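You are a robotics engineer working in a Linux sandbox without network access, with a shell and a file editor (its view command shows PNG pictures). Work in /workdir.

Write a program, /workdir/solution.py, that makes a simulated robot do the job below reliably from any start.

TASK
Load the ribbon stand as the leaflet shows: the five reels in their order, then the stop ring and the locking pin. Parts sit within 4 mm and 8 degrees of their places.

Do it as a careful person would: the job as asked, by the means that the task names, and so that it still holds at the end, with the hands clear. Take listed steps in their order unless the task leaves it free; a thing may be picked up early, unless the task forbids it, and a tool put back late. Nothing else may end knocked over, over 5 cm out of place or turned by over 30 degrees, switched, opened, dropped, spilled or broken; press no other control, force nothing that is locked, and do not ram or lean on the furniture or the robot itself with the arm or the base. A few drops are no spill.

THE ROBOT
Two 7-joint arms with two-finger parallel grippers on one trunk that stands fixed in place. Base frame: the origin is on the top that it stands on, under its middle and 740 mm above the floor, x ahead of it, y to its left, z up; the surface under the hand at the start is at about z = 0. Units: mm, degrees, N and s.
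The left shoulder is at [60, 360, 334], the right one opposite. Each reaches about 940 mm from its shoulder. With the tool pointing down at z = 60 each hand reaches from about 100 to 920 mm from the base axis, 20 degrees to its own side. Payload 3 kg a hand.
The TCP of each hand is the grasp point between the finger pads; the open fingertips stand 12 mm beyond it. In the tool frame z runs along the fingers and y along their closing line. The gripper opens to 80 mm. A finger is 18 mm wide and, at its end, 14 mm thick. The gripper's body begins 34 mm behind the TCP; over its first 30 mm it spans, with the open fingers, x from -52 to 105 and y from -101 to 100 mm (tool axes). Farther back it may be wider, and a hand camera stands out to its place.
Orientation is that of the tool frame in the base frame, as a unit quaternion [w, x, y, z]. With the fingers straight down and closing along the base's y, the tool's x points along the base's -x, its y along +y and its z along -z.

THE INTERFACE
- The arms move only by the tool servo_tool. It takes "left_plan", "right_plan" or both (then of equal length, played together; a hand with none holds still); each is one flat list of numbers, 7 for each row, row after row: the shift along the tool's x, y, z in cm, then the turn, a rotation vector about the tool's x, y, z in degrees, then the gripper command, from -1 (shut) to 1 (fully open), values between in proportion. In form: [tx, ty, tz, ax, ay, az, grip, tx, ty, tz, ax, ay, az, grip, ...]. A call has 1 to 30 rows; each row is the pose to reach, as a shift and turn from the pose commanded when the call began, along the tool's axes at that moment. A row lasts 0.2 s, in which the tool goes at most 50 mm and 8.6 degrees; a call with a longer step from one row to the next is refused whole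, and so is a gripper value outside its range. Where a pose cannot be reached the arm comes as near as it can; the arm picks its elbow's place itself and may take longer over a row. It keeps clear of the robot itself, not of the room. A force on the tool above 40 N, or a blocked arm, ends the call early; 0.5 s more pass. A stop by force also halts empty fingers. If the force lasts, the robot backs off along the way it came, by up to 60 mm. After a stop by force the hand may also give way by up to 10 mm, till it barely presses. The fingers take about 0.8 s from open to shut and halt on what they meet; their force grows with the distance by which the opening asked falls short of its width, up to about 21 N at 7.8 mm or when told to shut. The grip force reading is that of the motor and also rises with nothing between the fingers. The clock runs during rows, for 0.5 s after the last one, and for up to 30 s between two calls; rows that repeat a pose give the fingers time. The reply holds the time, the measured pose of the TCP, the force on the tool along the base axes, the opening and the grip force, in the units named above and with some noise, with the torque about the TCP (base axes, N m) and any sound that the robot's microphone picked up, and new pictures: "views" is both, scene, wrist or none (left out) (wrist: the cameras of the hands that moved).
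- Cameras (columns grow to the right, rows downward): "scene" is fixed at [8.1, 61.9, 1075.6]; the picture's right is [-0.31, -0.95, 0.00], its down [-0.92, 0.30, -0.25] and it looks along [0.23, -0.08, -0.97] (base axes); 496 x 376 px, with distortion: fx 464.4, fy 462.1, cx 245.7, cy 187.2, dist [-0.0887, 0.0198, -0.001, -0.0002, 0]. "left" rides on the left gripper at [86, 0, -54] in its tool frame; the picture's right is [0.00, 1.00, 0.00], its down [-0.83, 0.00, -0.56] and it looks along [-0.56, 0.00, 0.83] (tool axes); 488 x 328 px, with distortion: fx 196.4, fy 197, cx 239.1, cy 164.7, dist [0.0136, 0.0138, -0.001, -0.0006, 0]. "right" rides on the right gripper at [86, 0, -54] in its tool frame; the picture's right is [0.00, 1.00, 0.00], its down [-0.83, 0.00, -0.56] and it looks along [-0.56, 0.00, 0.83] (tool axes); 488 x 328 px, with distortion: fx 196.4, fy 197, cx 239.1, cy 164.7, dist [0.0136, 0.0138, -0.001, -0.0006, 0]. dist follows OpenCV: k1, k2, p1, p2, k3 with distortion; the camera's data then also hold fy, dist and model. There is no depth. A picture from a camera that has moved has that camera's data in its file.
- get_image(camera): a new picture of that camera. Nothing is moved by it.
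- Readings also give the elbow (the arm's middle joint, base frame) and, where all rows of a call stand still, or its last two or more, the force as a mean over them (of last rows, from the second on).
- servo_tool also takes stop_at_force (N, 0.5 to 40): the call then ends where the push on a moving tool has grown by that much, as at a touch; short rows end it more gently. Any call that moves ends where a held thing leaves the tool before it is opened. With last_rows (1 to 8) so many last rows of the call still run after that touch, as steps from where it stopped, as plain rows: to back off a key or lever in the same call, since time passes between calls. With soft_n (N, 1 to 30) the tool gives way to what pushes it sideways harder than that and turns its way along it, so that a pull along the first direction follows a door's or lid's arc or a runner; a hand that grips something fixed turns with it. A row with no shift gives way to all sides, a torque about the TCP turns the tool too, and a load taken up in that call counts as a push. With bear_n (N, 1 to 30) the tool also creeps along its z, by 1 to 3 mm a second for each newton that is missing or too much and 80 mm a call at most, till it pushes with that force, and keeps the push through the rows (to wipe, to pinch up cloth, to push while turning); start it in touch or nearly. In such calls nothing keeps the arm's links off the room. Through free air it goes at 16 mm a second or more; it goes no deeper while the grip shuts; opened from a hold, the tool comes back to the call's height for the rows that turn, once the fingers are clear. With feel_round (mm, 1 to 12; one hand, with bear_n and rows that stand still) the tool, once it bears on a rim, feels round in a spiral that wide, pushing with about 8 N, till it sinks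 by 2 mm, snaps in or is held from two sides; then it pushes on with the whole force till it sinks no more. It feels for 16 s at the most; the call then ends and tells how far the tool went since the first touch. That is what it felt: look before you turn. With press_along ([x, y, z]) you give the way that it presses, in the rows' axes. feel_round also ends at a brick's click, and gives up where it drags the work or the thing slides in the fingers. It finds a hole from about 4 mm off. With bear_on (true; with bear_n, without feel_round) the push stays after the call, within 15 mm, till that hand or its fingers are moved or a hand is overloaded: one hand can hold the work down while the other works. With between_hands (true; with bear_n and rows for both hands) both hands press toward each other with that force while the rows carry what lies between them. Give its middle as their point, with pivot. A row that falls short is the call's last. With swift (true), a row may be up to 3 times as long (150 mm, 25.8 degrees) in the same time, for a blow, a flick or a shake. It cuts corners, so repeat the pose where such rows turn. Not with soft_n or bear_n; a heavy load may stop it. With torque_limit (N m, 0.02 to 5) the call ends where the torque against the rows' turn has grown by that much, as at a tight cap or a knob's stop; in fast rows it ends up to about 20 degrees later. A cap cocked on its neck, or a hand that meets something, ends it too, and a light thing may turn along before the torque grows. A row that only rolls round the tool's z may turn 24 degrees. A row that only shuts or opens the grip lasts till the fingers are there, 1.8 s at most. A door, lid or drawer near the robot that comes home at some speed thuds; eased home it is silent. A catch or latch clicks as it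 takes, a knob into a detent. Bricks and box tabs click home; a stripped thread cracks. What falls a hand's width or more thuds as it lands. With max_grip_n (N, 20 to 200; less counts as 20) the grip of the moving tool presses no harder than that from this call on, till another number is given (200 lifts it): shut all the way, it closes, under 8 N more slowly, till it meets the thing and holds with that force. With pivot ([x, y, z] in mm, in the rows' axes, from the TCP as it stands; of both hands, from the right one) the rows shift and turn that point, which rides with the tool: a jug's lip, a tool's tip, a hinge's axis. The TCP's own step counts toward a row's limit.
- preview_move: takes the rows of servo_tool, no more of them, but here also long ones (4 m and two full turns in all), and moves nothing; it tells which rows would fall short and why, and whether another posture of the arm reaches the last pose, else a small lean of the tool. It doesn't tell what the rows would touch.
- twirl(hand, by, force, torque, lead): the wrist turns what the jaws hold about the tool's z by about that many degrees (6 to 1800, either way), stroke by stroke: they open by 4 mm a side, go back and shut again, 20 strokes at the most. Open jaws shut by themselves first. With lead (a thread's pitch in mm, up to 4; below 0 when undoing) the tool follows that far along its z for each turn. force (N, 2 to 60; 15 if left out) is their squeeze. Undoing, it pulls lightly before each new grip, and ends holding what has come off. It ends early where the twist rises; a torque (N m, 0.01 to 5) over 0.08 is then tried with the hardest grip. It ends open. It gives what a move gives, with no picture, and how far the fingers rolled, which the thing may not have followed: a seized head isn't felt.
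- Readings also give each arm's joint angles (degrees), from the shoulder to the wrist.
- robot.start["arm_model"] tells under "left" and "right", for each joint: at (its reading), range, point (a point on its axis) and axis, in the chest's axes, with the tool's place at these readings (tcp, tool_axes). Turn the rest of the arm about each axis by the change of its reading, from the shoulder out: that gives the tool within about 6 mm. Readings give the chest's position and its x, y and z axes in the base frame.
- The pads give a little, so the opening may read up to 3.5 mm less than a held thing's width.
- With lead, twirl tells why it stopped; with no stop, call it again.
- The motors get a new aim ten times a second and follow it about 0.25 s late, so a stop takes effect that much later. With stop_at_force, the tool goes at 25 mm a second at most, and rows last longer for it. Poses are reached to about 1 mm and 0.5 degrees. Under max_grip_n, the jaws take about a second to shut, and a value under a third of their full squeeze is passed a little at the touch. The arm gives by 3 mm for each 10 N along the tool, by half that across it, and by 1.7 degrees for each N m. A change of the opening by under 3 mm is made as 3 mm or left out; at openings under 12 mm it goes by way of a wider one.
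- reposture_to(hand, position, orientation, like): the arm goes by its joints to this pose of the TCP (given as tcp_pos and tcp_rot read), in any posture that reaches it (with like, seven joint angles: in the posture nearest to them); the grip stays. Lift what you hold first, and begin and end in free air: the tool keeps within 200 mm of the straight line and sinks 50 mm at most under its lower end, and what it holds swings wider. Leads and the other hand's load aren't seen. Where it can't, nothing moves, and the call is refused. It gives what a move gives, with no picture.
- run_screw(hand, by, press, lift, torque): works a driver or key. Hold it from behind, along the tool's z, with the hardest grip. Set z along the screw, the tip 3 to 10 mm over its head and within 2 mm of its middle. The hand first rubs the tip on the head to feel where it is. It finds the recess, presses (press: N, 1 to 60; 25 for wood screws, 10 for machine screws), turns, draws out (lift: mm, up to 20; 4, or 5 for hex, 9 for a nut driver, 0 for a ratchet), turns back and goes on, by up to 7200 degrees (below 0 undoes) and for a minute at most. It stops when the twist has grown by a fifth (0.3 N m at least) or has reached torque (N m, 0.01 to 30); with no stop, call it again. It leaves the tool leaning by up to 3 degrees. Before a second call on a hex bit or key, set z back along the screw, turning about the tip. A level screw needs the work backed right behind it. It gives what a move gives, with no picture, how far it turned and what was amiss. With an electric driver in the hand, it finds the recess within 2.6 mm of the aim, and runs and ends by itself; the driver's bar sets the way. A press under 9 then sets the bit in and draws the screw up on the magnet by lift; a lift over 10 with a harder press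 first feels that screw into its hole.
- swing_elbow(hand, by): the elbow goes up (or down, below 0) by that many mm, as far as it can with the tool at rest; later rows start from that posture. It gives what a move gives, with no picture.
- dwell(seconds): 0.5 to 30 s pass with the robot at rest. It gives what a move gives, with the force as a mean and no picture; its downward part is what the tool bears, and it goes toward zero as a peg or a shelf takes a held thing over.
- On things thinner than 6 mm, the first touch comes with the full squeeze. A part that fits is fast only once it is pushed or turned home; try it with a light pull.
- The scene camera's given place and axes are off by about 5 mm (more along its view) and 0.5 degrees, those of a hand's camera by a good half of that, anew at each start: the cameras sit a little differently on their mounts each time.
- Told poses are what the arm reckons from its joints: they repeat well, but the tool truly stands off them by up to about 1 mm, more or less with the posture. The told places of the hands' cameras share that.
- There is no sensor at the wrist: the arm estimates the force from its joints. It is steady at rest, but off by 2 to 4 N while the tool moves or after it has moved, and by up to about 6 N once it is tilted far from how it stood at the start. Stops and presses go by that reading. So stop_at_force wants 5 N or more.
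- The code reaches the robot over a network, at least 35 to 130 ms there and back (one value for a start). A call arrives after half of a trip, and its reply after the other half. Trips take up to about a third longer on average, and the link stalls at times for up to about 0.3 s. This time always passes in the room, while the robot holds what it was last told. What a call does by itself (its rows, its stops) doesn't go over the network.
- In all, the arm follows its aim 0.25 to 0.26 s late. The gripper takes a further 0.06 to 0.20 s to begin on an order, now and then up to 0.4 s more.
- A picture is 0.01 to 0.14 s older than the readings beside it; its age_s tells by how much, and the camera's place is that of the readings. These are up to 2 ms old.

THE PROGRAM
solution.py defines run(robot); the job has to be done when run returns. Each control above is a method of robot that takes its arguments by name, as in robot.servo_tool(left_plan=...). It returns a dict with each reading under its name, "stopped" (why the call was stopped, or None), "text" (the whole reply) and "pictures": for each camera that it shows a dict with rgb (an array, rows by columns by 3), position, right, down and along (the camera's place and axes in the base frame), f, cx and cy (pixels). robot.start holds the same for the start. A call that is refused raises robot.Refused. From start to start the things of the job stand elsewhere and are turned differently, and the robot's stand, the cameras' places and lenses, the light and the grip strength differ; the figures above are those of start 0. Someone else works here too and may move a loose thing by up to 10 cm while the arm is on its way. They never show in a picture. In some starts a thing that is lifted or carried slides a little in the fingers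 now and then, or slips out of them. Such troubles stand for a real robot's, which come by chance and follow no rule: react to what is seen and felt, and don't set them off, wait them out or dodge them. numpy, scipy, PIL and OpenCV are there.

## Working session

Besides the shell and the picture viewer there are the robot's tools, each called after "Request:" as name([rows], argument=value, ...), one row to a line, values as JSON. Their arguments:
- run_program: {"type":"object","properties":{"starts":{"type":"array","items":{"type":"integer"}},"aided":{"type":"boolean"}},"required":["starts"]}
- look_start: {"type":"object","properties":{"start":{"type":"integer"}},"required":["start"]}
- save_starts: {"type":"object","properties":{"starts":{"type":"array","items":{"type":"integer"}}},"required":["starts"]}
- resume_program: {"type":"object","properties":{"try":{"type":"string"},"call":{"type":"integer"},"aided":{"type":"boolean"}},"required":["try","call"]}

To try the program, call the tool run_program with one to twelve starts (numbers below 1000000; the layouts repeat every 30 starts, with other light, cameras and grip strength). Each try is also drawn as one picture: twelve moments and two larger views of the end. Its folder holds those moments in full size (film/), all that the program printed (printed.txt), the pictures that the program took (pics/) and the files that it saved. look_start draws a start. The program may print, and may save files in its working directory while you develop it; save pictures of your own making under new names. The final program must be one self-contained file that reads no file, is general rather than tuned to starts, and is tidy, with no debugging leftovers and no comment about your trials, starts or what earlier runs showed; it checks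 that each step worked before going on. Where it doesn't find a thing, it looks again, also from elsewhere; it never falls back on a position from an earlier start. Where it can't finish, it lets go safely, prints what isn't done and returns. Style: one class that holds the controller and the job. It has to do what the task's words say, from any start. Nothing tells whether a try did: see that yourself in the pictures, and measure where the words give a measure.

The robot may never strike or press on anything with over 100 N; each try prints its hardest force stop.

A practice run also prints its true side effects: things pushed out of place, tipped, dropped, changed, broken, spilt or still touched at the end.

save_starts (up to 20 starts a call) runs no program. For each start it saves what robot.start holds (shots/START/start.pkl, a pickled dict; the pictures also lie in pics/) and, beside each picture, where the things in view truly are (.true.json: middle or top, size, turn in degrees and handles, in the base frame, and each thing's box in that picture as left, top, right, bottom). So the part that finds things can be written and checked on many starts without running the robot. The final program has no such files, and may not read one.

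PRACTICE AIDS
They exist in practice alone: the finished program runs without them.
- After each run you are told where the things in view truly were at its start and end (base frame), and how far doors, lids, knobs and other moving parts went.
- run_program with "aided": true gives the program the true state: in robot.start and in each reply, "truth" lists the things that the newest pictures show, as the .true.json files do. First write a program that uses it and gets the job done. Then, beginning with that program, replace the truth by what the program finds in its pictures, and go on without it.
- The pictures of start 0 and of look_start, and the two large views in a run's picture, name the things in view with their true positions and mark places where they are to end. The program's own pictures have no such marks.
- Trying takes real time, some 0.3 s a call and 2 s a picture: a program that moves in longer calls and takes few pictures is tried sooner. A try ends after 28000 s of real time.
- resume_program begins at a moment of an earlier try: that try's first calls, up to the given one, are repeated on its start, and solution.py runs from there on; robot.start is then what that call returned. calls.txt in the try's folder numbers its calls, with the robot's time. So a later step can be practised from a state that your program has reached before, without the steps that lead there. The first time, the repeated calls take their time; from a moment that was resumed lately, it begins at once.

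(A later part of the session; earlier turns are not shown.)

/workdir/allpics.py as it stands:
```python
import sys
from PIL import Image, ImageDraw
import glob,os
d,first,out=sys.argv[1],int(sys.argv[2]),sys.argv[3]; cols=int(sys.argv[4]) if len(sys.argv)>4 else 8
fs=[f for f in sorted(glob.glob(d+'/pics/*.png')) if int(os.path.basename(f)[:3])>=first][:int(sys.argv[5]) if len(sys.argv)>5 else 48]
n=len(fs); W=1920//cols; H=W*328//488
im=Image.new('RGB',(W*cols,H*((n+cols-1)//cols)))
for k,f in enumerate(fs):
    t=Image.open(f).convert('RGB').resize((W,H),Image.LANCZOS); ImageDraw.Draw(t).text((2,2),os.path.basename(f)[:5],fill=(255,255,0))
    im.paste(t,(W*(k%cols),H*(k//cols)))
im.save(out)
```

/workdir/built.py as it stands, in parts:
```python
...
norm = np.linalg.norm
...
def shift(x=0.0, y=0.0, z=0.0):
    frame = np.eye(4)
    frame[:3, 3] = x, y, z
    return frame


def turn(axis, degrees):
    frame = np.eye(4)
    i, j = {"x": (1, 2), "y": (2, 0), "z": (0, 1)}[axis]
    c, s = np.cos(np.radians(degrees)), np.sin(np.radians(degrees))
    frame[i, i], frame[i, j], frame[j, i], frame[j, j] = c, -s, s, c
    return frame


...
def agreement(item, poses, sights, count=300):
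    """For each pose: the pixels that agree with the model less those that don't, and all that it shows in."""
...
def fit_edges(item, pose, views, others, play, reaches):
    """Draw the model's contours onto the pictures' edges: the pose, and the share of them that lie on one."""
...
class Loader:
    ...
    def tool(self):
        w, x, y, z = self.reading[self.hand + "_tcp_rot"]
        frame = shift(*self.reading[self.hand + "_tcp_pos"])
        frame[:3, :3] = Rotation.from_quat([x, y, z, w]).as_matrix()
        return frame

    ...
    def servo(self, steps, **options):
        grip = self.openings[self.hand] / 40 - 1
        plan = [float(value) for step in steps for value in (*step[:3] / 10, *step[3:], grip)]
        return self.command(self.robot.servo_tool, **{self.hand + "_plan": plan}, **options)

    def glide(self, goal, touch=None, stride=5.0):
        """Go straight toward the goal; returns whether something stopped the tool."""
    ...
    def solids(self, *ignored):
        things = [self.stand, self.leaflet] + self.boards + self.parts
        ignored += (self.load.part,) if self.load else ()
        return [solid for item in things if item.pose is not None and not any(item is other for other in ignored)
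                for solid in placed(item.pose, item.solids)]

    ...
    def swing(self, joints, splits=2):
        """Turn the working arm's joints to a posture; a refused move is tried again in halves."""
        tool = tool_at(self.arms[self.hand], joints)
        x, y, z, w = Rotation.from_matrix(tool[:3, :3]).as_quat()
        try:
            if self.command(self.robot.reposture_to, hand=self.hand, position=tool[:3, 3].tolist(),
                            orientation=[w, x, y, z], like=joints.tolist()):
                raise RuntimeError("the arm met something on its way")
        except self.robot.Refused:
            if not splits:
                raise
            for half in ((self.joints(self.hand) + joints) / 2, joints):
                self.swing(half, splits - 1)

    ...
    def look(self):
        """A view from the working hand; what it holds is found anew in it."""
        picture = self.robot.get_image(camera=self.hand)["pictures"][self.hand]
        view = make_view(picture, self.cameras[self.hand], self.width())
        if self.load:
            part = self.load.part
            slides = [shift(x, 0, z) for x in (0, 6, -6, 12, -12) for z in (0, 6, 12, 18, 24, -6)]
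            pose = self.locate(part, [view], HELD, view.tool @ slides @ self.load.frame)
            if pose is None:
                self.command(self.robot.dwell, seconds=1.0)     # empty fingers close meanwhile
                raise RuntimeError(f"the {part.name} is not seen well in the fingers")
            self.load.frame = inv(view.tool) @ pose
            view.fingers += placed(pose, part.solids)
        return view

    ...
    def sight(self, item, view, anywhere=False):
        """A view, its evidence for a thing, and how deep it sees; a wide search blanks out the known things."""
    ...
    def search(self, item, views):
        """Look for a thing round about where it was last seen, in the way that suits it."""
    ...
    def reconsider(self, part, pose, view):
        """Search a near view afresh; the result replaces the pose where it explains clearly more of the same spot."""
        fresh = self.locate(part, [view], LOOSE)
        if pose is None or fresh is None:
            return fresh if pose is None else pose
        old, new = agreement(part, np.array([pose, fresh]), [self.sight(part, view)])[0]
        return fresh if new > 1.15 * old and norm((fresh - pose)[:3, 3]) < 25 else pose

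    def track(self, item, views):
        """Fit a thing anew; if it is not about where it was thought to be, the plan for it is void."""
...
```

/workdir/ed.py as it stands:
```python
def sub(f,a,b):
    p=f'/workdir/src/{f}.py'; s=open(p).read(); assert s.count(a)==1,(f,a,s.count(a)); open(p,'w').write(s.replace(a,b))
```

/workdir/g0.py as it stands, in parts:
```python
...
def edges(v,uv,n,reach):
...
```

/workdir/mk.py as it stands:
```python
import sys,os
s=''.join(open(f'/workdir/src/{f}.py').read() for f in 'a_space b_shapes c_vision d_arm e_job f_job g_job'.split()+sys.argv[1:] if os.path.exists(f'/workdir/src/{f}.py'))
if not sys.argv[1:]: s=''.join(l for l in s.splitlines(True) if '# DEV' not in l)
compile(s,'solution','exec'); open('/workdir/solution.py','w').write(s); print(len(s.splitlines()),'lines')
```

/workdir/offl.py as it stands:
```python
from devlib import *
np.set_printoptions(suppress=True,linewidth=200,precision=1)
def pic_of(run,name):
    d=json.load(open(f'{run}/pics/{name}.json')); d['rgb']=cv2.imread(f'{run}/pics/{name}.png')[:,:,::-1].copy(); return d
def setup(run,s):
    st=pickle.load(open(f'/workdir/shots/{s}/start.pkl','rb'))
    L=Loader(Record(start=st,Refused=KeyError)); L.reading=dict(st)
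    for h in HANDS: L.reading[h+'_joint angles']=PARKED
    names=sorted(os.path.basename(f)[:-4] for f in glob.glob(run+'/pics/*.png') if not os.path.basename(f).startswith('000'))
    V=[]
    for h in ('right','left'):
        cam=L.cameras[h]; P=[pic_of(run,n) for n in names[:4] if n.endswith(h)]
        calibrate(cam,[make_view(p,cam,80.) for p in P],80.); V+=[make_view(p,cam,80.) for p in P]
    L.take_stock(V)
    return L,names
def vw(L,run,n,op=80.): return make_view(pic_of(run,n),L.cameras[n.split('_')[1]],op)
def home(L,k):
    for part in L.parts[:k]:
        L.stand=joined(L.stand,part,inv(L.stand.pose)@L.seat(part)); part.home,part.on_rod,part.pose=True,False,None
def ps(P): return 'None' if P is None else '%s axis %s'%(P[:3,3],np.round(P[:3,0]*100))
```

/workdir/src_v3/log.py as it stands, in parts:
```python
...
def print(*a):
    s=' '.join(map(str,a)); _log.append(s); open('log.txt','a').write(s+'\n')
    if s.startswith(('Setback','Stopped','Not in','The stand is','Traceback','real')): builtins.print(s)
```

```bash
cd /workdir && python3 - <<'E'
from ed import sub
sub('f_job','''        old, new = agreement(part, np.array([pose, fresh]), [self.sight(part, view)])[0]
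        return fresh if new > 1.15 * old and norm((fresh - pose)[:3, 3]) < 25 else pose
''','''        old, new = agreement(part, np.array([pose, fresh]), [self.sight(part, view)])[0]
        was, now = (fit_edges(part, fit, [view], self.solids(part), np.zeros(6), (1.5,))[1] for fit in (pose, fresh))
        self.rec = (round(old), round(new), round(was, 2), round(now, 2))   # DEV
        return fresh if new > 1.15 * old and now > was - 0.05 and norm((fresh - pose)[:3, 3]) < 25 else pose
''')
E
cat > z13.py <<'E'
from offl import *
def load(s):
    st=pickle.load(open(f'shots/{s}/start.pkl','rb')); L=Loader(Record(start=st,Refused=KeyError)); vars(L).update(pickle.load(open(f'v/L{s}.pkl','rb'))); return L
if sys.argv[1]=='299':
    L=load(299); pin=L.pin; run='runs/075_start299'; T=shift(266,188,41.5)@turn('y',90)
    for n in ['273_right','278_right','297_right','301_right','318_right','321_right','338_right']*2:
        pin.pose=T.copy(); L.rec=None
        try: L.track(pin,[vw(L,run,n,36)]); m='ok'
        except RuntimeError as e: m=str(e)
        print(n,ps(pin.pose),m,L.rec,flush=True)
else:
    L=load(257); pin=L.pin; run='runs/064_start257'; T=pin.pose.copy(); print('first',ps(T))
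    for n in ['392_right','396_right','408_right','417_right','420_right','428_right','432_right','443_left','449_right','461_left','472_right']:
        v=vw(L,run,n,36); pin.pose=T.copy(); L.rec=None
        pose=L.search(pin,[v]); print(n,'seeded',ps(pose),'->',ps(L.reconsider(pin,pose,v)),L.rec)
        pin.pose=T@turn('z',100); pose=L.search(pin,[v]); L.rec=None; print('     wrong seed',ps(pose),'->',ps(L.reconsider(pin,pose,v)),L.rec,flush=True)
E
timeout 200 python3 z13.py 299 > /tmp/a.txt 2>&1 & timeout 200 python3 z13.py 257; wait; cat /tmp/a.txt /tmp/z11.txt
```

```text
first [466.6 142.4  10.5] axis [ 92.  35. -19.]
392_right seeded [468.5 142.1  10.5] axis [ 92.  34. -19.] -> [468.5 142.1  10.5] axis [ 92.  34. -19.] (391, 396, np.float64(0.81), np.float64(0.77))
     wrong seed [468.6 141.7  10.4] axis [-24.  96.  13.] -> [468.8 142.3   9.8] axis [96. 29. -0.] (312, 394, np.float64(0.67), np.float64(0.76))
396_right seeded [468.3 141.7  10.1] axis [94. 32. -7.] -> [468.3 141.7  10.1] axis [94. 32. -7.] (310, 308, np.float64(0.84), np.float64(0.86))
     wrong seed [468.5 141.6   9.8] axis [-52.  85.   0.] -> [468.5 141.9   9.8] axis [95. 31. -0.] (223, 307, np.float64(0.67), np.float64(0.84))
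408_right seeded [464.6 139.4  10.3] axis [ 95.  30. -12.] -> [464.6 139.4  10.3] axis [ 95.  30. -12.] (298, 295, np.float64(0.72), np.float64(0.73))
     wrong seed [464.3 139.2   9.8] axis [-37.  93.  -0.] -> [464.7 139.4   9.8] axis [96. 29. -0.] (204, 292, np.float64(0.67), np.float64(0.71))
417_right seeded [463.5 133.5  10.2] axis [ 94.  33. -10.] -> [463.5 133.5  10.2] axis [ 94.  33. -10.] (310, 316, np.float64(0.75), np.float64(0.74))
     wrong seed [464.1 133.5   9.8] axis [-23.  97.   0.] -> [463.9 133.6   9.8] axis [95. 31. -0.] (213, 315, np.float64(0.61), np.float64(0.75))
420_right seeded [463.4 133.4  10.4] axis [ 93.  34. -10.] -> [463.4 133.4  10.4] axis [ 93.  34. -10.] (353, 355, np.float64(0.74), np.float64(0.78))
     wrong seed [463.5 133.9   9.8] axis [-35.  94.   0.] -> [463.6 133.8   9.8] axis [95. 31. -0.] (231, 347, np.float64(0.59), np.float64(0.73))
428_right seeded [464.  132.7   9.8] axis [94. 34.  0.] -> [464.  132.7   9.8] axis [94. 34.  0.] (280, 281, np.float64(0.88), np.float64(0.89))
     wrong seed [463.9 132.6   9.8] axis [-19.  98.   0.] -> [464.  132.9   9.8] axis [94. 33.  0.] (172, 279, np.float64(0.72), np.float64(0.91))
432_right seeded [463.6 134.1   9.9] axis [95. 32. -2.] -> [463.6 134.1   9.9] axis [95. 32. -2.] (323, 323, np.float64(0.81), np.float64(0.82))
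     wrong seed [463.5 133.8   9.8] axis [-23.  97.   0.] -> [463.8 133.9   9.8] axis [95. 32. -0.] (226, 323, np.float64(0.6), np.float64(0.81))
443_left seeded [463.3 136.    9.9] axis [95. 32.  1.] -> [463.3 136.    9.9] axis [95. 32.  1.] (281, 281, np.float64(0.83), np.float64(0.84))
     wrong seed [463.1 135.8   9.8] axis [-53.  85.   0.] -> [463.2 135.9   9.8] axis [95. 33.  0.] (193, 281, np.float64(0.87), np.float64(0.83))
449_right seeded [463.5 133.2  10.4] axis [ 94.  33. -10.] -> [463.5 133.2  10.4] axis [ 94.  33. -10.] (329, 326, np.float64(0.7), np.float64(0.74))
     wrong seed [463.5 133.6   9.8] axis [-45.  89.   0.] -> [463.7 133.6   9.8] axis [95. 31. -0.] (229, 326, np.float64(0.58), np.float64(0.74))
461_left seeded [459.7 134.8  10.4] axis [96. 26. -5.] -> [459.7 134.8  10.4] axis [96. 26. -5.] (397, 393, np.float64(0.93), np.float64(0.94))
     wrong seed [459.7 134.9  13.1] axis [-18.  93. -33.] -> [459.9 134.2   9.8] axis [95. 30.  0.] (240, 394, np.float64(0.29), np.float64(0.95))
472_right seeded [461.3 132.3  10.3] axis [ 94.  31. -13.] -> [461.3 132.3  10.3] axis [ 94.  31. -13.] (330, 335, np.float64(0.84), np.float64(0.81))
     wrong seed [461.5 132.3   9.8] axis [-34.  94.   0.] -> [461.5 132.4   9.8] axis [96. 29. -0.] (226, 335, np.float64(0.77), np.float64(0.81))
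273_right [266.9 188.8  39.8] axis [  -0.    0. -100.] ok (247, 317, np.float64(0.64), np.float64(0.47))
278_right [265.9 189.   40.2] axis [  -0.   -0. -100.] ok (192, 208, np.float64(0.78), np.float64(0.62))
297_right [267.6 189.1  37.9] axis [   0.    0. -100.] ok (244, 302, np.float64(0.76), np.float64(0.46))
301_right [259.5 191.   23.7] axis [-29.  96.   0.] the locking pin has moved (241, 295, np.float64(0.52), np.float64(0.47))
318_right [267.7 189.   38.8] axis [  -0.    0. -100.] ok (286, 355, np.float64(0.82), np.float64(0.49))
321_right [267.9 189.9  36.5] axis [   0.    0. -100.] ok (263, 315, np.float64(0.83), np.float64(0.54))
338_right [266.4 189.2  39.7] axis [   0.    0. -100.] ok None
273_right [266.9 188.8  39.8] axis [  -0.    0. -100.] ok (247, 317, np.float64(0.64), np.float64(0.48))
278_right [265.9 189.   40.2] axis [  -0.   -0. -100.] ok (192, 204, np.float64(0.78), np.float64(1.0))
297_right [266.9 188.2  39.7] axis [  -0.    0. -100.] ok (237, 307, np.float64(0.64), np.float64(0.46))
301_right [267.  188.9  39.9] axis [  -0.   -0. -100.] ok (241, 310, np.float64(0.52), np.float64(0.46))
318_right [267.  188.7  39.6] axis [   0.    0. -100.] ok (286, 266, np.float64(0.66), np.float64(0.75))
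321_right [267.3 188.8  38.3] axis [   0.    0. -100.] ok (262, 330, np.float64(0.69), np.float64(0.46))
338_right [265.7 190.8  37.5] axis [  -0.   -0. -100.] ok (308, 366, np.float64(0.87), np.float64(0.47))
32 [np.float64(0.5), np.float64(0.5), np.float64(0.5), np.float64(0.6), np.float64(2.2), np.float64(2.2)] 4.517411231994629
13.90221516916128 33.97438597679138
left 71.56751531290988 [487.9  -9.7  26.8] [  0.   0. -10.] [-9.4  3.4  0. ]
14.205627982330643 28.401718616485596
left 71.56751531290988 [485.8 -11.   28.6] [ -0.8   0.3 -10. ] [-9.4  3.4  0.9]
```

```bash
cd /workdir && python3 - <<'E'
from ed import sub
sub('f_job','now > was - 0.05 and','now > was and')
sub('f_job','''        self.rec = (round(old), round(new), round(was, 2), round(now, 2))   # DEV
''','')
sub('f_job','''"""Search a near view afresh; the result replaces the pose where it explains clearly more of the same spot."""''','''"""Search a near view afresh; the result replaces the pose where it fits the same spot better in colour and edges."""''')
E
python3 mk.py; diff final_v3.py solution.py; cp solution.py final_v4.py; rm -rf src_v4; cp -r src src_v4; python3 allpics.py runs/075_start298 270 v/a298.png 6 30; python3 allpics.py runs/075_start291 20 v/a291.png 6 30
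```

```text
1566 lines
708a709
>         self.bumps = []             # the tool's poses at which the hand met something meanwhile
757a759
>                 self.bumps.append(self.tool())
811a814,815
>             for bump in self.bumps:
>                 costs += 2 * np.exp(-np.sum((step_between(bump, np.array(poses)) / np.repeat([35, 15], 3)) ** 2, 1).min())
1006a1011,1013
>         offsets = [(aside, 0) for aside in (0, 3, -3, 6, -6)]
>         if not lying and part.width >= 20:      # a flat reel can also be held by its upper rim
>             offsets.append((0, part.width / 2 - 6))
1008,1009c1015,1016
<         for yaw, pitch, aside in itertools.product(yaws, range(-65, 66, 5), (0, 3, -3, 6, -6)):
<             tool = shift(*frame[:3, 3]) @ turn("z", heading(frame) + yaw) @ shift(aside) @ turn("y", pitch) @ DOWN
---
>         for yaw, pitch, (aside, up) in itertools.product(yaws, range(-65, 66, 5), offsets):
>             tool = shift(*frame[:3, 3]) @ turn("z", heading(frame) + yaw) @ shift(aside, 0, up) @ turn("y", pitch) @ DOWN
1015c1022
<             cost = abs(pitch) / 15 + abs(aside) / 4 + 4 * aslant + (6 if part is self.pin else 1) * endwise
---
>             cost = abs(pitch) / 15 + (abs(aside) + up) / 4 + 4 * aslant + (6 if part is self.pin else 1) * endwise
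1219c1226
<         """Search a near view afresh; the result replaces the pose where it explains clearly more of the same spot."""
---
>         """Search a near view afresh; the result replaces the pose where it fits the same spot better in colour and edges."""
1224c1231,1232
<         return fresh if new > 1.15 * old and norm((fresh - pose)[:3, 3]) < 25 else pose
---
>         was, now = (fit_edges(part, fit, [view], self.solids(part), np.zeros(6), (1.5,))[1] for fit in (pose, fresh))
>         return fresh if new > 1.15 * old and now > was and norm((fresh - pose)[:3, 3]) < 25 else pose
1368c1376
<         """Put the load on one of the spots, or else on any free one."""
---
>         """Put the load on one of the spots, or else on any free one; it may hang lower than it was taken."""
1379c1387
<         self.move(shift(z=30) @ plan.tool, touch=TOUCH + 2)
---
>         self.move(shift(z=45) @ plan.tool, touch=TOUCH + 2)
1381a1390
>         part.pose = settled(part, part.pose, 0)[0]
1518c1527
<             self.setbacks = 0
---
>             self.setbacks, self.bumps = 0, []
```

Request:
run_program(starts=[297,300,299,290])

```text
start 297: the program ran to its end; ended at 586 s after 340 calls; force stops 0; side effects: none; picture: runs/079_start297/film.png
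truly, at the start (base frame, mm): ribbon stand middle [197.0, -127.0, 59.0], turned 139.0 degrees; red ribbon reel middle [385.0, -407.0, 39.0], turned 179.0 degrees; gold ribbon reel middle [255.0, 64.0, 39.0], turned 175.0 degrees; green ribbon reel middle [302.0, -315.0, 39.0], turned 179.0 degrees; pink ribbon reel middle [352.0, 146.0, 39.0], turned 175.0 degrees; blue ribbon reel middle [215.0, -403.0, 39.0], turned 179.0 degrees; stop ring middle [170.0, 71.0, 30.0], turned 175.0 degrees; locking pin middle [508.0, 271.0, 10.0], turned 130.0 degrees; stand leaflet middle [562.0, -170.0, 133.0], turned -91.0 degrees; parts board middle [301.0, -360.0, 8.0], turned -91.0 degrees; parts board middle [264.0, 113.0, 8.0], turned -95.0 degrees
truly, at the end (base frame, mm): ribbon stand middle [197.0, -127.0, 59.0], turned 139.0 degrees; red ribbon reel middle [243.0, -167.0, 95.0], turned -131.0 degrees; gold ribbon reel middle [226.0, -152.0, 95.0], turned -131.0 degrees; green ribbon reel middle [209.0, -137.0, 95.0], turned -131.0 degrees; pink ribbon reel middle [191.0, -122.0, 95.0], turned -131.0 degrees; blue ribbon reel middle [174.0, -107.0, 95.0], turned -131.0 degrees; stop ring middle [160.0, -94.0, 95.0], turned -131.0 degrees; locking pin middle [148.0, -85.0, 114.0], turned 124.0 degrees
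Setback: the pink reel did not go onto the rod.
Setback: the locking pin slipped out of the fingers.
The stand is loaded.

start 300: the program ran to its end; ended at 571 s after 322 calls; force stops 1, the hardest at 40 N; side effects: none; picture: runs/079_start300/film.png
truly, at the start (base frame, mm): ribbon stand middle [373.0, -66.0, 59.0], turned 35.0 degrees; red ribbon reel middle [445.0, -362.0, 39.0], turned -180.0 degrees; gold ribbon reel middle [335.0, 110.0, 39.0], turned 180.0 degrees; green ribbon reel middle [359.0, -273.0, 39.0], turned -180.0 degrees; pink ribbon reel middle [425.0, 200.0, 39.0], turned 180.0 degrees; blue ribbon reel middle [275.0, -364.0, 39.0], turned -180.0 degrees; stop ring middle [250.0, 110.0, 30.0], turned 180.0 degrees; locking pin middle [447.0, 275.0, 10.0], turned -90.0 degrees; stand leaflet middle [615.0, -80.0, 133.0], turned -90.0 degrees; parts board middle [340.0, 160.0, 8.0], turned -90.0 degrees
truly, at the end (base frame, mm): ribbon stand middle [374.0, -66.0, 59.0], turned 35.0 degrees; red ribbon reel middle [323.0, -101.0, 95.0], turned -55.0 degrees; gold ribbon reel middle [342.0, -88.0, 95.0], turned -55.0 degrees; green ribbon reel middle [360.0, -75.0, 95.0], turned 125.0 degrees; pink ribbon reel middle [379.0, -62.0, 95.0], turned 125.0 degrees; blue ribbon reel middle [398.0, -49.0, 95.0], turned 125.0 degrees; stop ring middle [414.0, -38.0, 95.0], turned -42.0 degrees; locking pin middle [426.0, -29.0, 114.0], turned -40.0 degrees
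Setback: the stop ring has slid in the fingers.
Setback: the locking pin has moved.
Setback: the hand met something on its way.
The stand is loaded.

start 299: the program ran to its end; ended at 453 s after 284 calls; force stops 0; side effects: none; picture: runs/079_start299/film.png
truly, at the start (base frame, mm): ribbon stand middle [244.0, -60.0, 59.0], turned 160.0 degrees; red ribbon reel middle [428.0, -357.0, 39.0], turned 174.0 degrees; gold ribbon reel middle [322.0, 99.0, 39.0], turned -179.0 degrees; green ribbon reel middle [352.0, -259.0, 39.0], turned 174.0 degrees; pink ribbon reel middle [411.0, 190.0, 39.0], turned -179.0 degrees; blue ribbon reel middle [259.0, -341.0, 39.0], turned 174.0 degrees; stop ring middle [237.0, 97.0, 30.0], turned -179.0 degrees; locking pin middle [266.0, 188.0, 28.0], turned -89.0 degrees; stand leaflet middle [615.0, -80.0, 133.0], turned -90.0 degrees; parts board middle [326.0, 149.0, 8.0], turned -89.0 degrees; parts board middle [348.0, -304.0, 8.0], turned -96.0 degrees
truly, at the end (base frame, mm): ribbon stand middle [243.0, -60.0, 59.0], turned 161.0 degrees; red ribbon reel middle [302.0, -81.0, 95.0], turned 71.0 degrees; gold ribbon reel middle [280.0, -73.0, 95.0], turned -110.0 degrees; green ribbon reel middle [258.0, -66.0, 95.0], turned -110.0 degrees; pink ribbon reel middle [237.0, -58.0, 95.0], turned -109.0 degrees; blue ribbon reel middle [215.0, -50.0, 95.0], turned -109.0 degrees; stop ring middle [197.0, -44.0, 95.0], turned -109.0 degrees; locking pin middle [183.0, -39.0, 114.0], turned -60.0 degrees
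The stand is loaded.

start 290: the program ran to its end; ended at 637 s after 334 calls; force stops 0; side effects: none; picture: runs/079_start290/film.png
truly, at the start (base frame, mm): ribbon stand middle [264.0, -88.0, 59.0], turned 22.0 degrees; red ribbon reel middle [425.0, -349.0, 39.0], turned -173.0 degrees; gold ribbon reel middle [329.0, 118.0, 39.0], turned 171.0 degrees; green ribbon reel middle [330.0, -270.0, 39.0], turned -173.0 degrees; pink ribbon reel middle [432.0, 192.0, 39.0], turned 171.0 degrees; blue ribbon reel middle [256.0, -370.0, 39.0], turned -173.0 degrees; stop ring middle [245.0, 131.0, 30.0], turned 171.0 degrees; locking pin middle [494.0, 87.0, 10.0], turned -114.0 degrees; stand leaflet middle [615.0, -80.0, 133.0], turned -90.0 degrees; parts board middle [342.0, 166.0, 8.0], turned -99.0 degrees
truly, at the end (base frame, mm): ribbon stand middle [264.0, -88.0, 59.0], turned 22.0 degrees; red ribbon reel middle [206.0, -112.0, 95.0], turned -68.0 degrees; gold ribbon reel middle [228.0, -103.0, 95.0], turned -68.0 degrees; green ribbon reel middle [249.0, -94.0, 95.0], turned 112.0 degrees; pink ribbon reel middle [270.0, -86.0, 95.0], turned 112.0 degrees; blue ribbon reel middle [292.0, -77.0, 95.0], turned 112.0 degrees; stop ring middle [309.0, -70.0, 95.0], turned -68.0 degrees; locking pin middle [323.0, -64.0, 114.0], turned 179.0 degrees
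Setback: the gold reel has slid in the fingers.
Setback: the hand met something on its way.
Setback: the hand met something on its way.
Setback: there is no room for the fingers round the locking pin.
The stand is loaded.
```

View /workdir/v/a298.png

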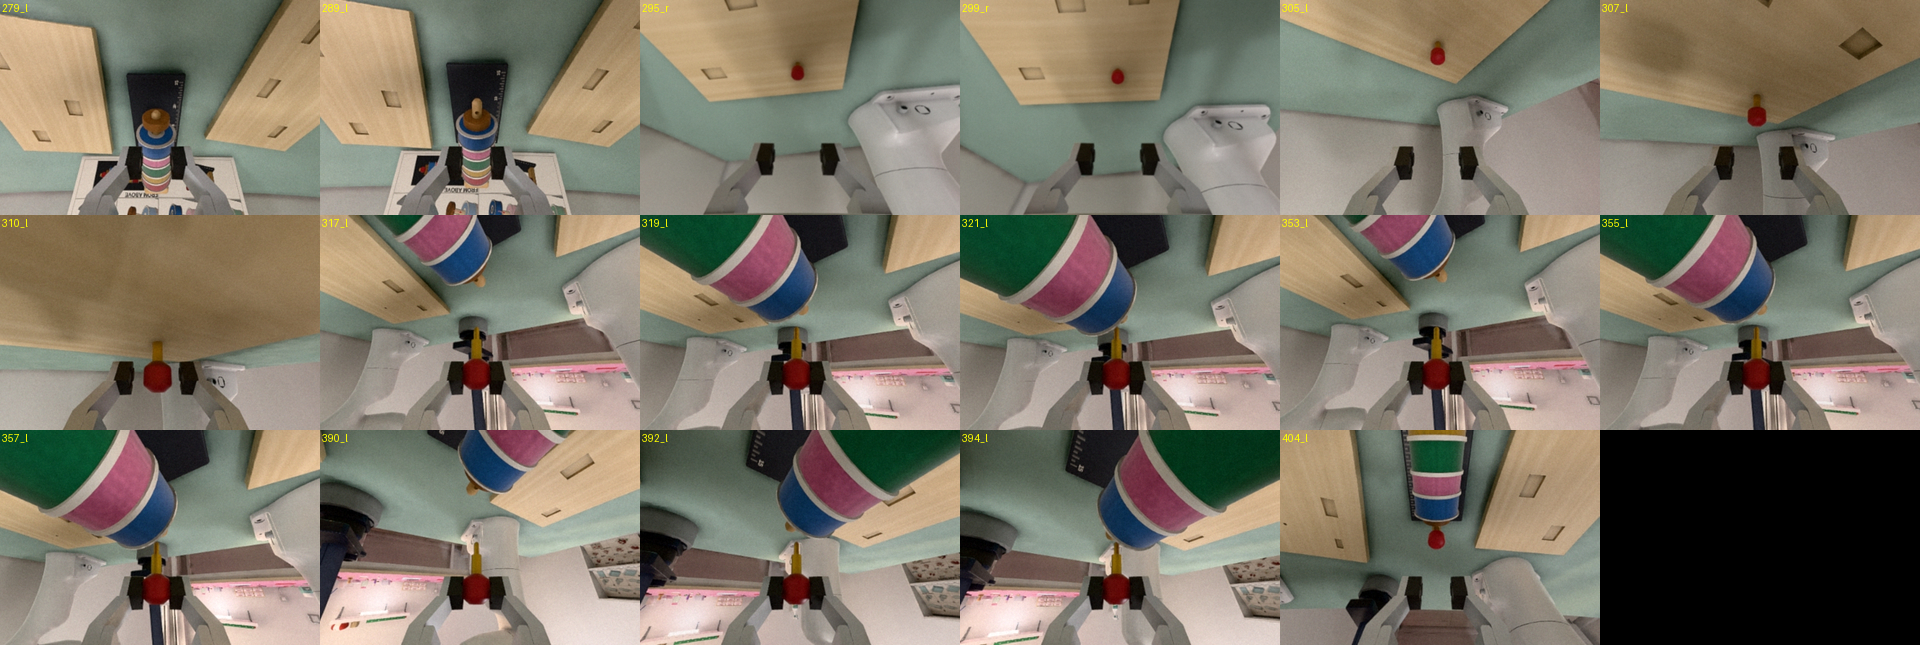

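View /workdir/v/a291.png

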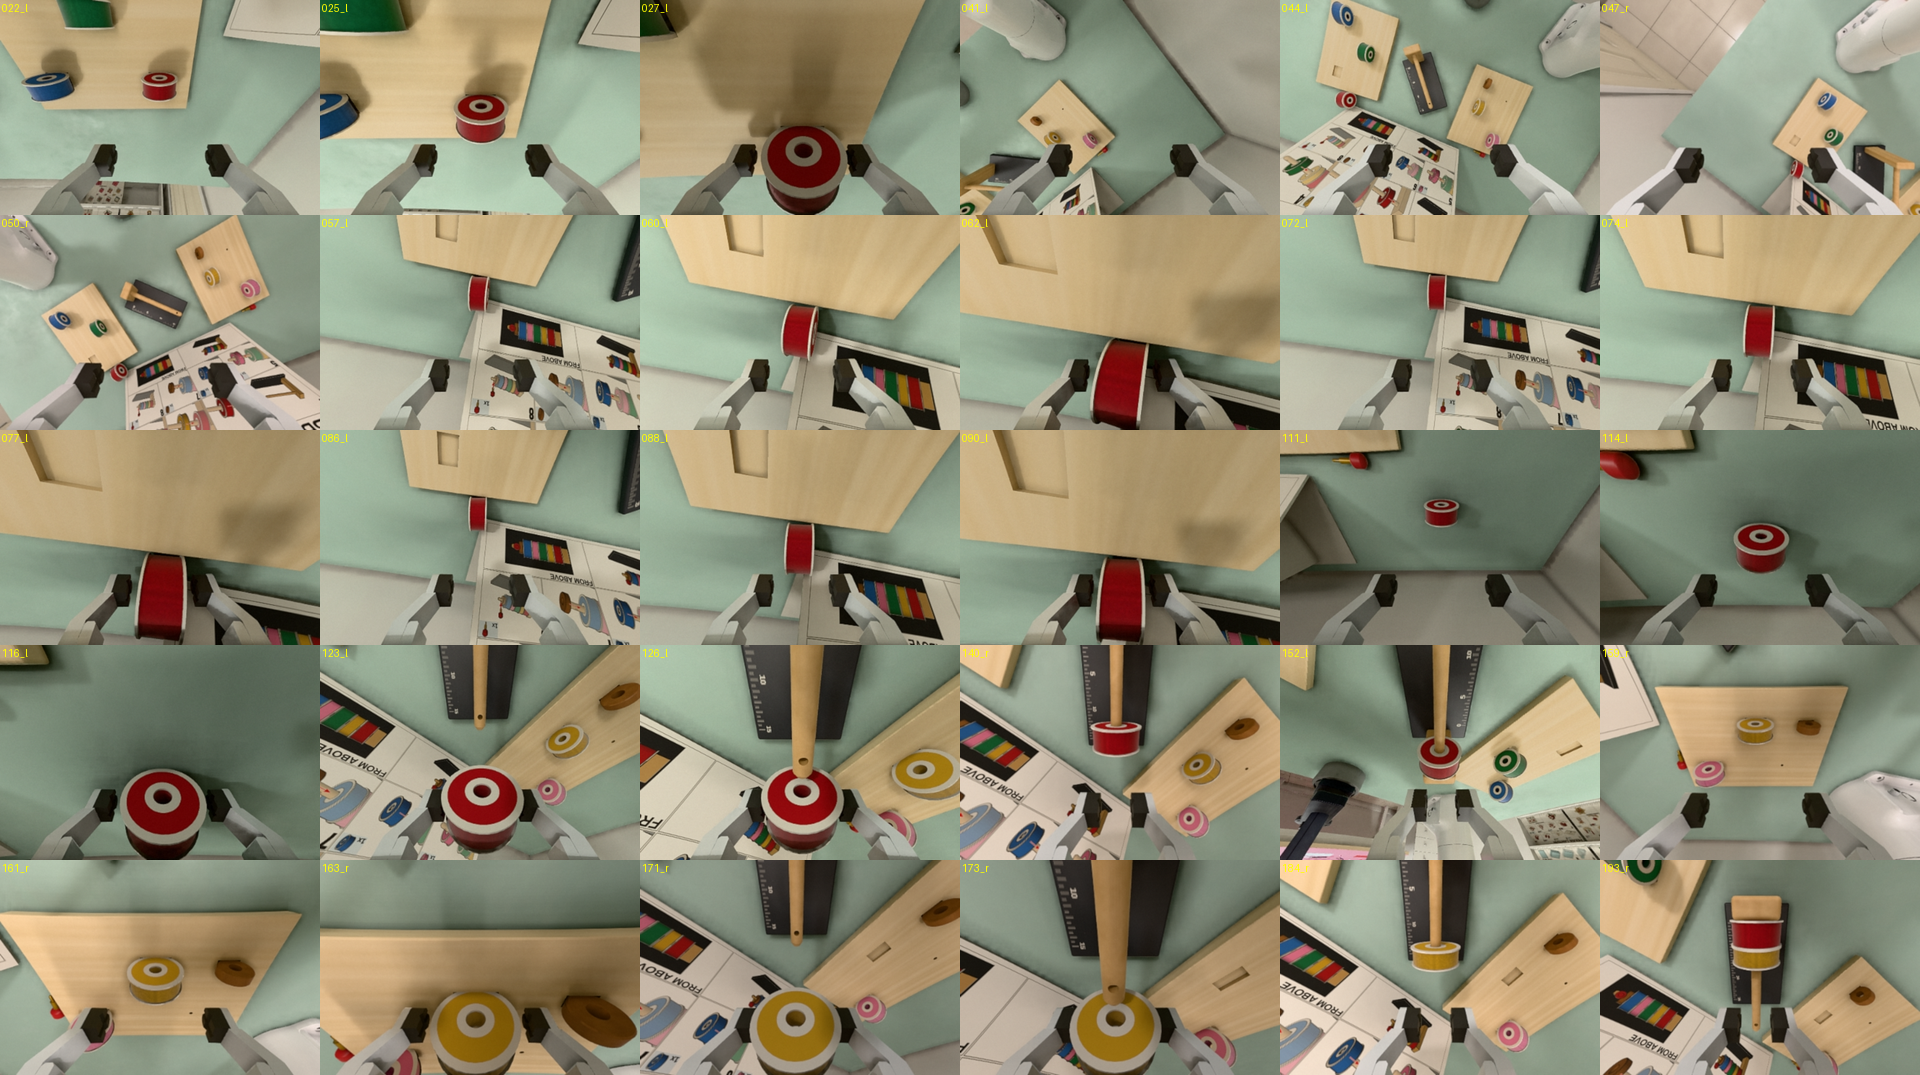

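```bash
cd /workdir && python3 - <<'E'
from ed import sub
sub('e_job','''    def glide(self, goal, touch=None, stride=5.0):
        """Go straight toward the goal; returns whether something stopped the tool."""''','''    def glide(self, goal, touch=None, stride=5.0, ease=1):
        """Go straight toward the goal, slowing down on the way if ease is over 1; returns whether something stopped the tool."""''')
sub('e_job','norm(step[3:]) / 6)) + 1)','norm(step[3:]) * ease / 6)) + 1)')
sub('e_job','[step * k / count for k in range(1, count + 1)], **options','[step * (1 - (1 - k / count) ** ease) for k in range(1, count + 1)], **options')
sub('e_job','''            if self.glide(goal, touch):
''','''            if self.glide(goal, touch, ease=2 if touch else 1):
''')
E
sed -n '225,290p' runs/079_start290/calls.txt | tr '\n' ';' | sed 's/ s / /g; s/servo_tool/S/g; s/reposture_to/R/g; s/get_image/I/g'; python3 allpics.py runs/079_start300 270 v/a300b.png 6 30; ls runs/079_start290/pics | grep png | tail -24 | tr '\n' ' '
```

```text
225 399.9 S;226 401.3 S;227 402.6 S;228 403.8 S;229 405.5 R;230 405.6 I;231 409.7 S;232 409.8 I;233 411.3 S;234 413.9 S;235 415.1 S;236 416.1 S;237 417.2 S;238 418.2 S;239 419.4 S;240 424.7 R;241 425.9 S;242 426.0 I;243 429.9 S;244 431.4 S;245 433.9 S;246 434.6 S;247 435.8 S;248 436.7 R;249 437.7 S;250 437.8 I;251 445.0 R;252 447.6 R;253 449.6 R;254 451.4 R;255 452.8 S;256 452.9 I;257 459.2 S;258 459.3 I;259 462.6 S;260 463.6 S;261 465.2 S;262 475.1 R;263 476.1 S;264 476.2 I;265 482.8 S;266 482.8 I;267 486.1 S;268 487.1 S;269 488.6 S;270 501.9 R;271 503.9 R;272 505.8 R;273 507.6 R;274 508.7 S;275 508.8 I;276 511.5 S;277 516.5 S;278 516.6 I;279 517.7 S;280 519.3 S;281 538.0 R;282 539.9 R;283 541.9 R;284 543.7 R;285 544.7 S;286 544.8 I;287 551.4 S;288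 551.5 I;289 554.7 S;290 554.8 I;249_left.png 255_right.png 257_right.png 259_right.png 267_right.png 269_right.png 280_right.png 288_right.png 295_left.png 297_left.png 304_left.png 306_left.png 316_right.png 319_right.png 328_left.png 330_left.png 332_left.png 348_left.png 350_left.png 352_left.png 360_left.png 362_left.png 364_left.png 377_right.png 
```

View /workdir/v/a300b.png

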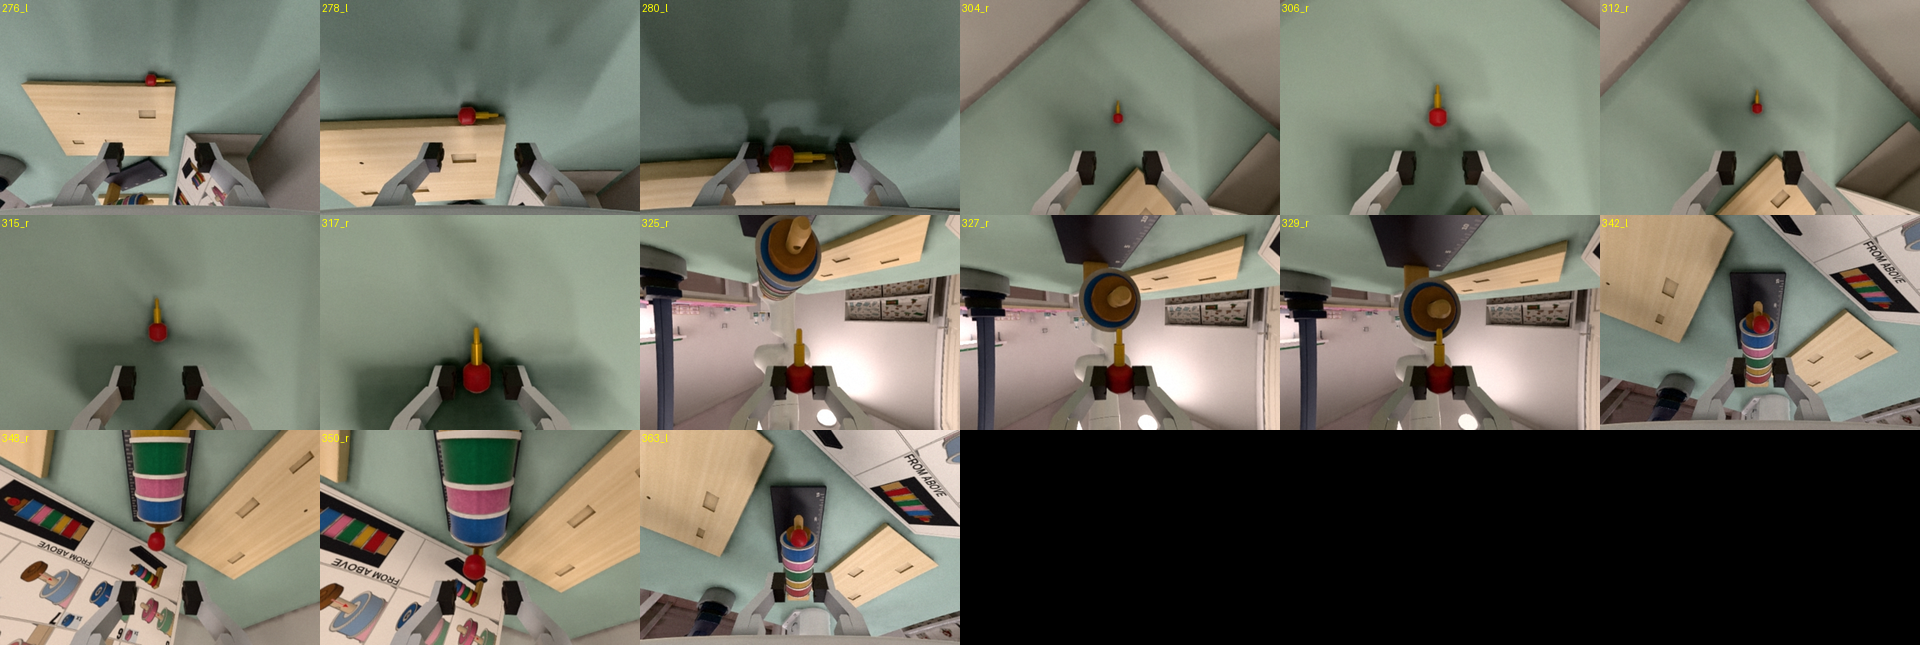

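```bash
cd /workdir && python3 mk.py && diff final_v4.py solution.py; wc solution.py; python3 -c "import ast;ast.parse(open('solution.py').read())"
```

```text
1566 lines
746,747c746,747
<     def glide(self, goal, touch=None, stride=5.0):
<         """Go straight toward the goal; returns whether something stopped the tool."""
---
>     def glide(self, goal, touch=None, stride=5.0, ease=1):
>         """Go straight toward the goal, slowing down on the way if ease is over 1; returns whether something stopped the tool."""
751c751
<         count = min(30, int(max(norm(step[:3]) / (stride if touch else 25), norm(step[3:]) / 6)) + 1)
---
>         count = min(30, int(max(norm(step[:3]) / (stride if touch else 25), norm(step[3:]) * ease / 6)) + 1)
753c753
<         return bool(self.servo([step * k / count for k in range(1, count + 1)], **options))
---
>         return bool(self.servo([step * (1 - (1 - k / count) ** ease) for k in range(1, count + 1)], **options))
758c758
<             if self.glide(goal, touch):
---
>             if self.glide(goal, touch, ease=2 if touch else 1):
 1566 10595 83968 solution.py
```

```bash
cd /workdir && sed -n 700,800p solution.py
```

```text
        self.chance = np.random.default_rng(0)
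        self.openings = {hand: 80.0 for hand in HANDS}
        self.hand = None            # the hand that is away from its parking place
        self.load = None            # the part that it holds, with its frame in the tool
        self.way_out = None         # a pose that it has to go back through before it may rise
        self.overview = []          # the views of the last survey of the table
        self.viewpoints = itertools.cycle(VIEWPOINTS)
        self.stale = True           # whether the table has to be surveyed before anything else
        self.setbacks = 0           # how often something went wrong with the part at hand
        self.bumps = []             # the tool's poses at which the hand met something meanwhile
        self.rightings = 0          # how often the pin had to be set upright in its hole
        self.stand, self.leaflet, self.boards = ribbon_stand(), leaflet(), [parts_board(), parts_board()]
        self.pin = locking_pin()
        self.parts = [reel(name) for name in REELS] + [stop_ring(), self.pin]
        self.fixed = [box((-2000, -2000, -200), (2000, 2000, 0))] + MAST + self.arms["left"].base + self.arms["right"].base
        self.bounds = [box((100, -900, 0), (900, 900, 300))]    # unknown ground, until it has been looked at

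    # ------------------------------------------------------------ moving

    def tool(self):
        w, x, y, z = self.reading[self.hand + "_tcp_rot"]
        frame = shift(*self.reading[self.hand + "_tcp_pos"])
        frame[:3, :3] = Rotation.from_quat([x, y, z, w]).as_matrix()
        return frame

    def joints(self, hand):
        return np.array(self.reading[hand + "_joint angles"])

    def width(self):
        return self.reading[self.hand + "_gripper_width"]

    def command(self, control, **arguments):
        """Run a control; returns why it stopped early, if it did."""
        self.reading = control(**arguments)
        if self.load and self.width() < self.load.width - 4:
            lost, self.load, self.stale = self.load, None, True
            lost.part.pose = None
            self.set_fingers(lost.width + 3)
            raise RuntimeError(f"the {lost.part.name} slipped out of the fingers")
        return self.reading["stopped"]

    def servo(self, steps, **options):
        grip = self.openings[self.hand] / 40 - 1
        plan = [float(value) for step in steps for value in (*step[:3] / 10, *step[3:], grip)]
        return self.command(self.robot.servo_tool, **{self.hand + "_plan": plan}, **options)

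    def glide(self, goal, touch=None, stride=5.0, ease=1):
        """Go straight toward the goal, slowing down on the way if ease is over 1; returns whether something stopped the tool."""
        step = step_between(self.tool(), goal)
        if norm(step[3:]) > 25:
            raise RuntimeError("the hand would have to turn too far this near to things")
        count = min(30, int(max(norm(step[:3]) / (stride if touch else 25), norm(step[3:]) * ease / 6)) + 1)
        options = {"stop_at_force": touch} if touch else {}
        return bool(self.servo([step * (1 - (1 - k / count) ** ease) for k in range(1, count + 1)], **options))

    def move(self, goal, touch=None):
        """Go straight to the goal, and make up what is missing."""
        for _ in range(3):
            if self.glide(goal, touch, ease=2 if touch else 1):
                self.bumps.append(self.tool())
                raise RuntimeError("the hand met something on its way")
            if np.abs(step_between(self.tool(), goal)).max() < 1.8:
                return
        raise RuntimeError("the hand fell short of its goal")

    def set_fingers(self, opening):
        self.openings[self.hand] = min(80.0, opening)
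        self.servo([np.zeros(6)] * 2)

    def withdraw(self):
        """Draw the hand back the way that it came in, and up."""
        if self.way_out is not None:
            self.move(self.way_out)
        self.way_out = None
        if self.tool()[2, 3] < HOVER - 5:
            self.move(raised(self.tool(), HOVER))

    def solids(self, *ignored):
        things = [self.stand, self.leaflet] + self.boards + self.parts
        ignored += (self.load.part,) if self.load else ()
        return [solid for item in things if item.pose is not None and not any(item is other for other in ignored)
                for solid in placed(item.pose, item.solids)]

    def room(self, *ignored):
        """All that the arms have to keep clear of."""
        berth = [] if self.leaflet.pose is None else placed(self.leaflet.pose, BERTH)
        return self.fixed + self.bounds + self.solids(*ignored) + berth

    def riding(self):
        """The balls that cover the working hand and its load."""
        balls = hand_balls(self.width())
        return np.vstack([balls, part_balls(self.load.part, self.load.frame)]) if self.load else balls

    def clearance(self, hand, joints, balls, solids):
        """At each posture, the least gaps that an arm has to spare: to the other arm, and to the solids."""
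        other = HANDS[hand == "left"]
        resting = self.joints(other) if hand == self.hand else PARKED
        around, girths = arm_balls(self.arms[other], resting, BULK)
        centres, radii = arm_balls(self.arms[hand], joints, balls)
        between = (norm(centres[..., None, :] - around, axis=-1) - girths).min(-1) - ARM_GAP - radii
        far = centres[..., 6:, :]
```

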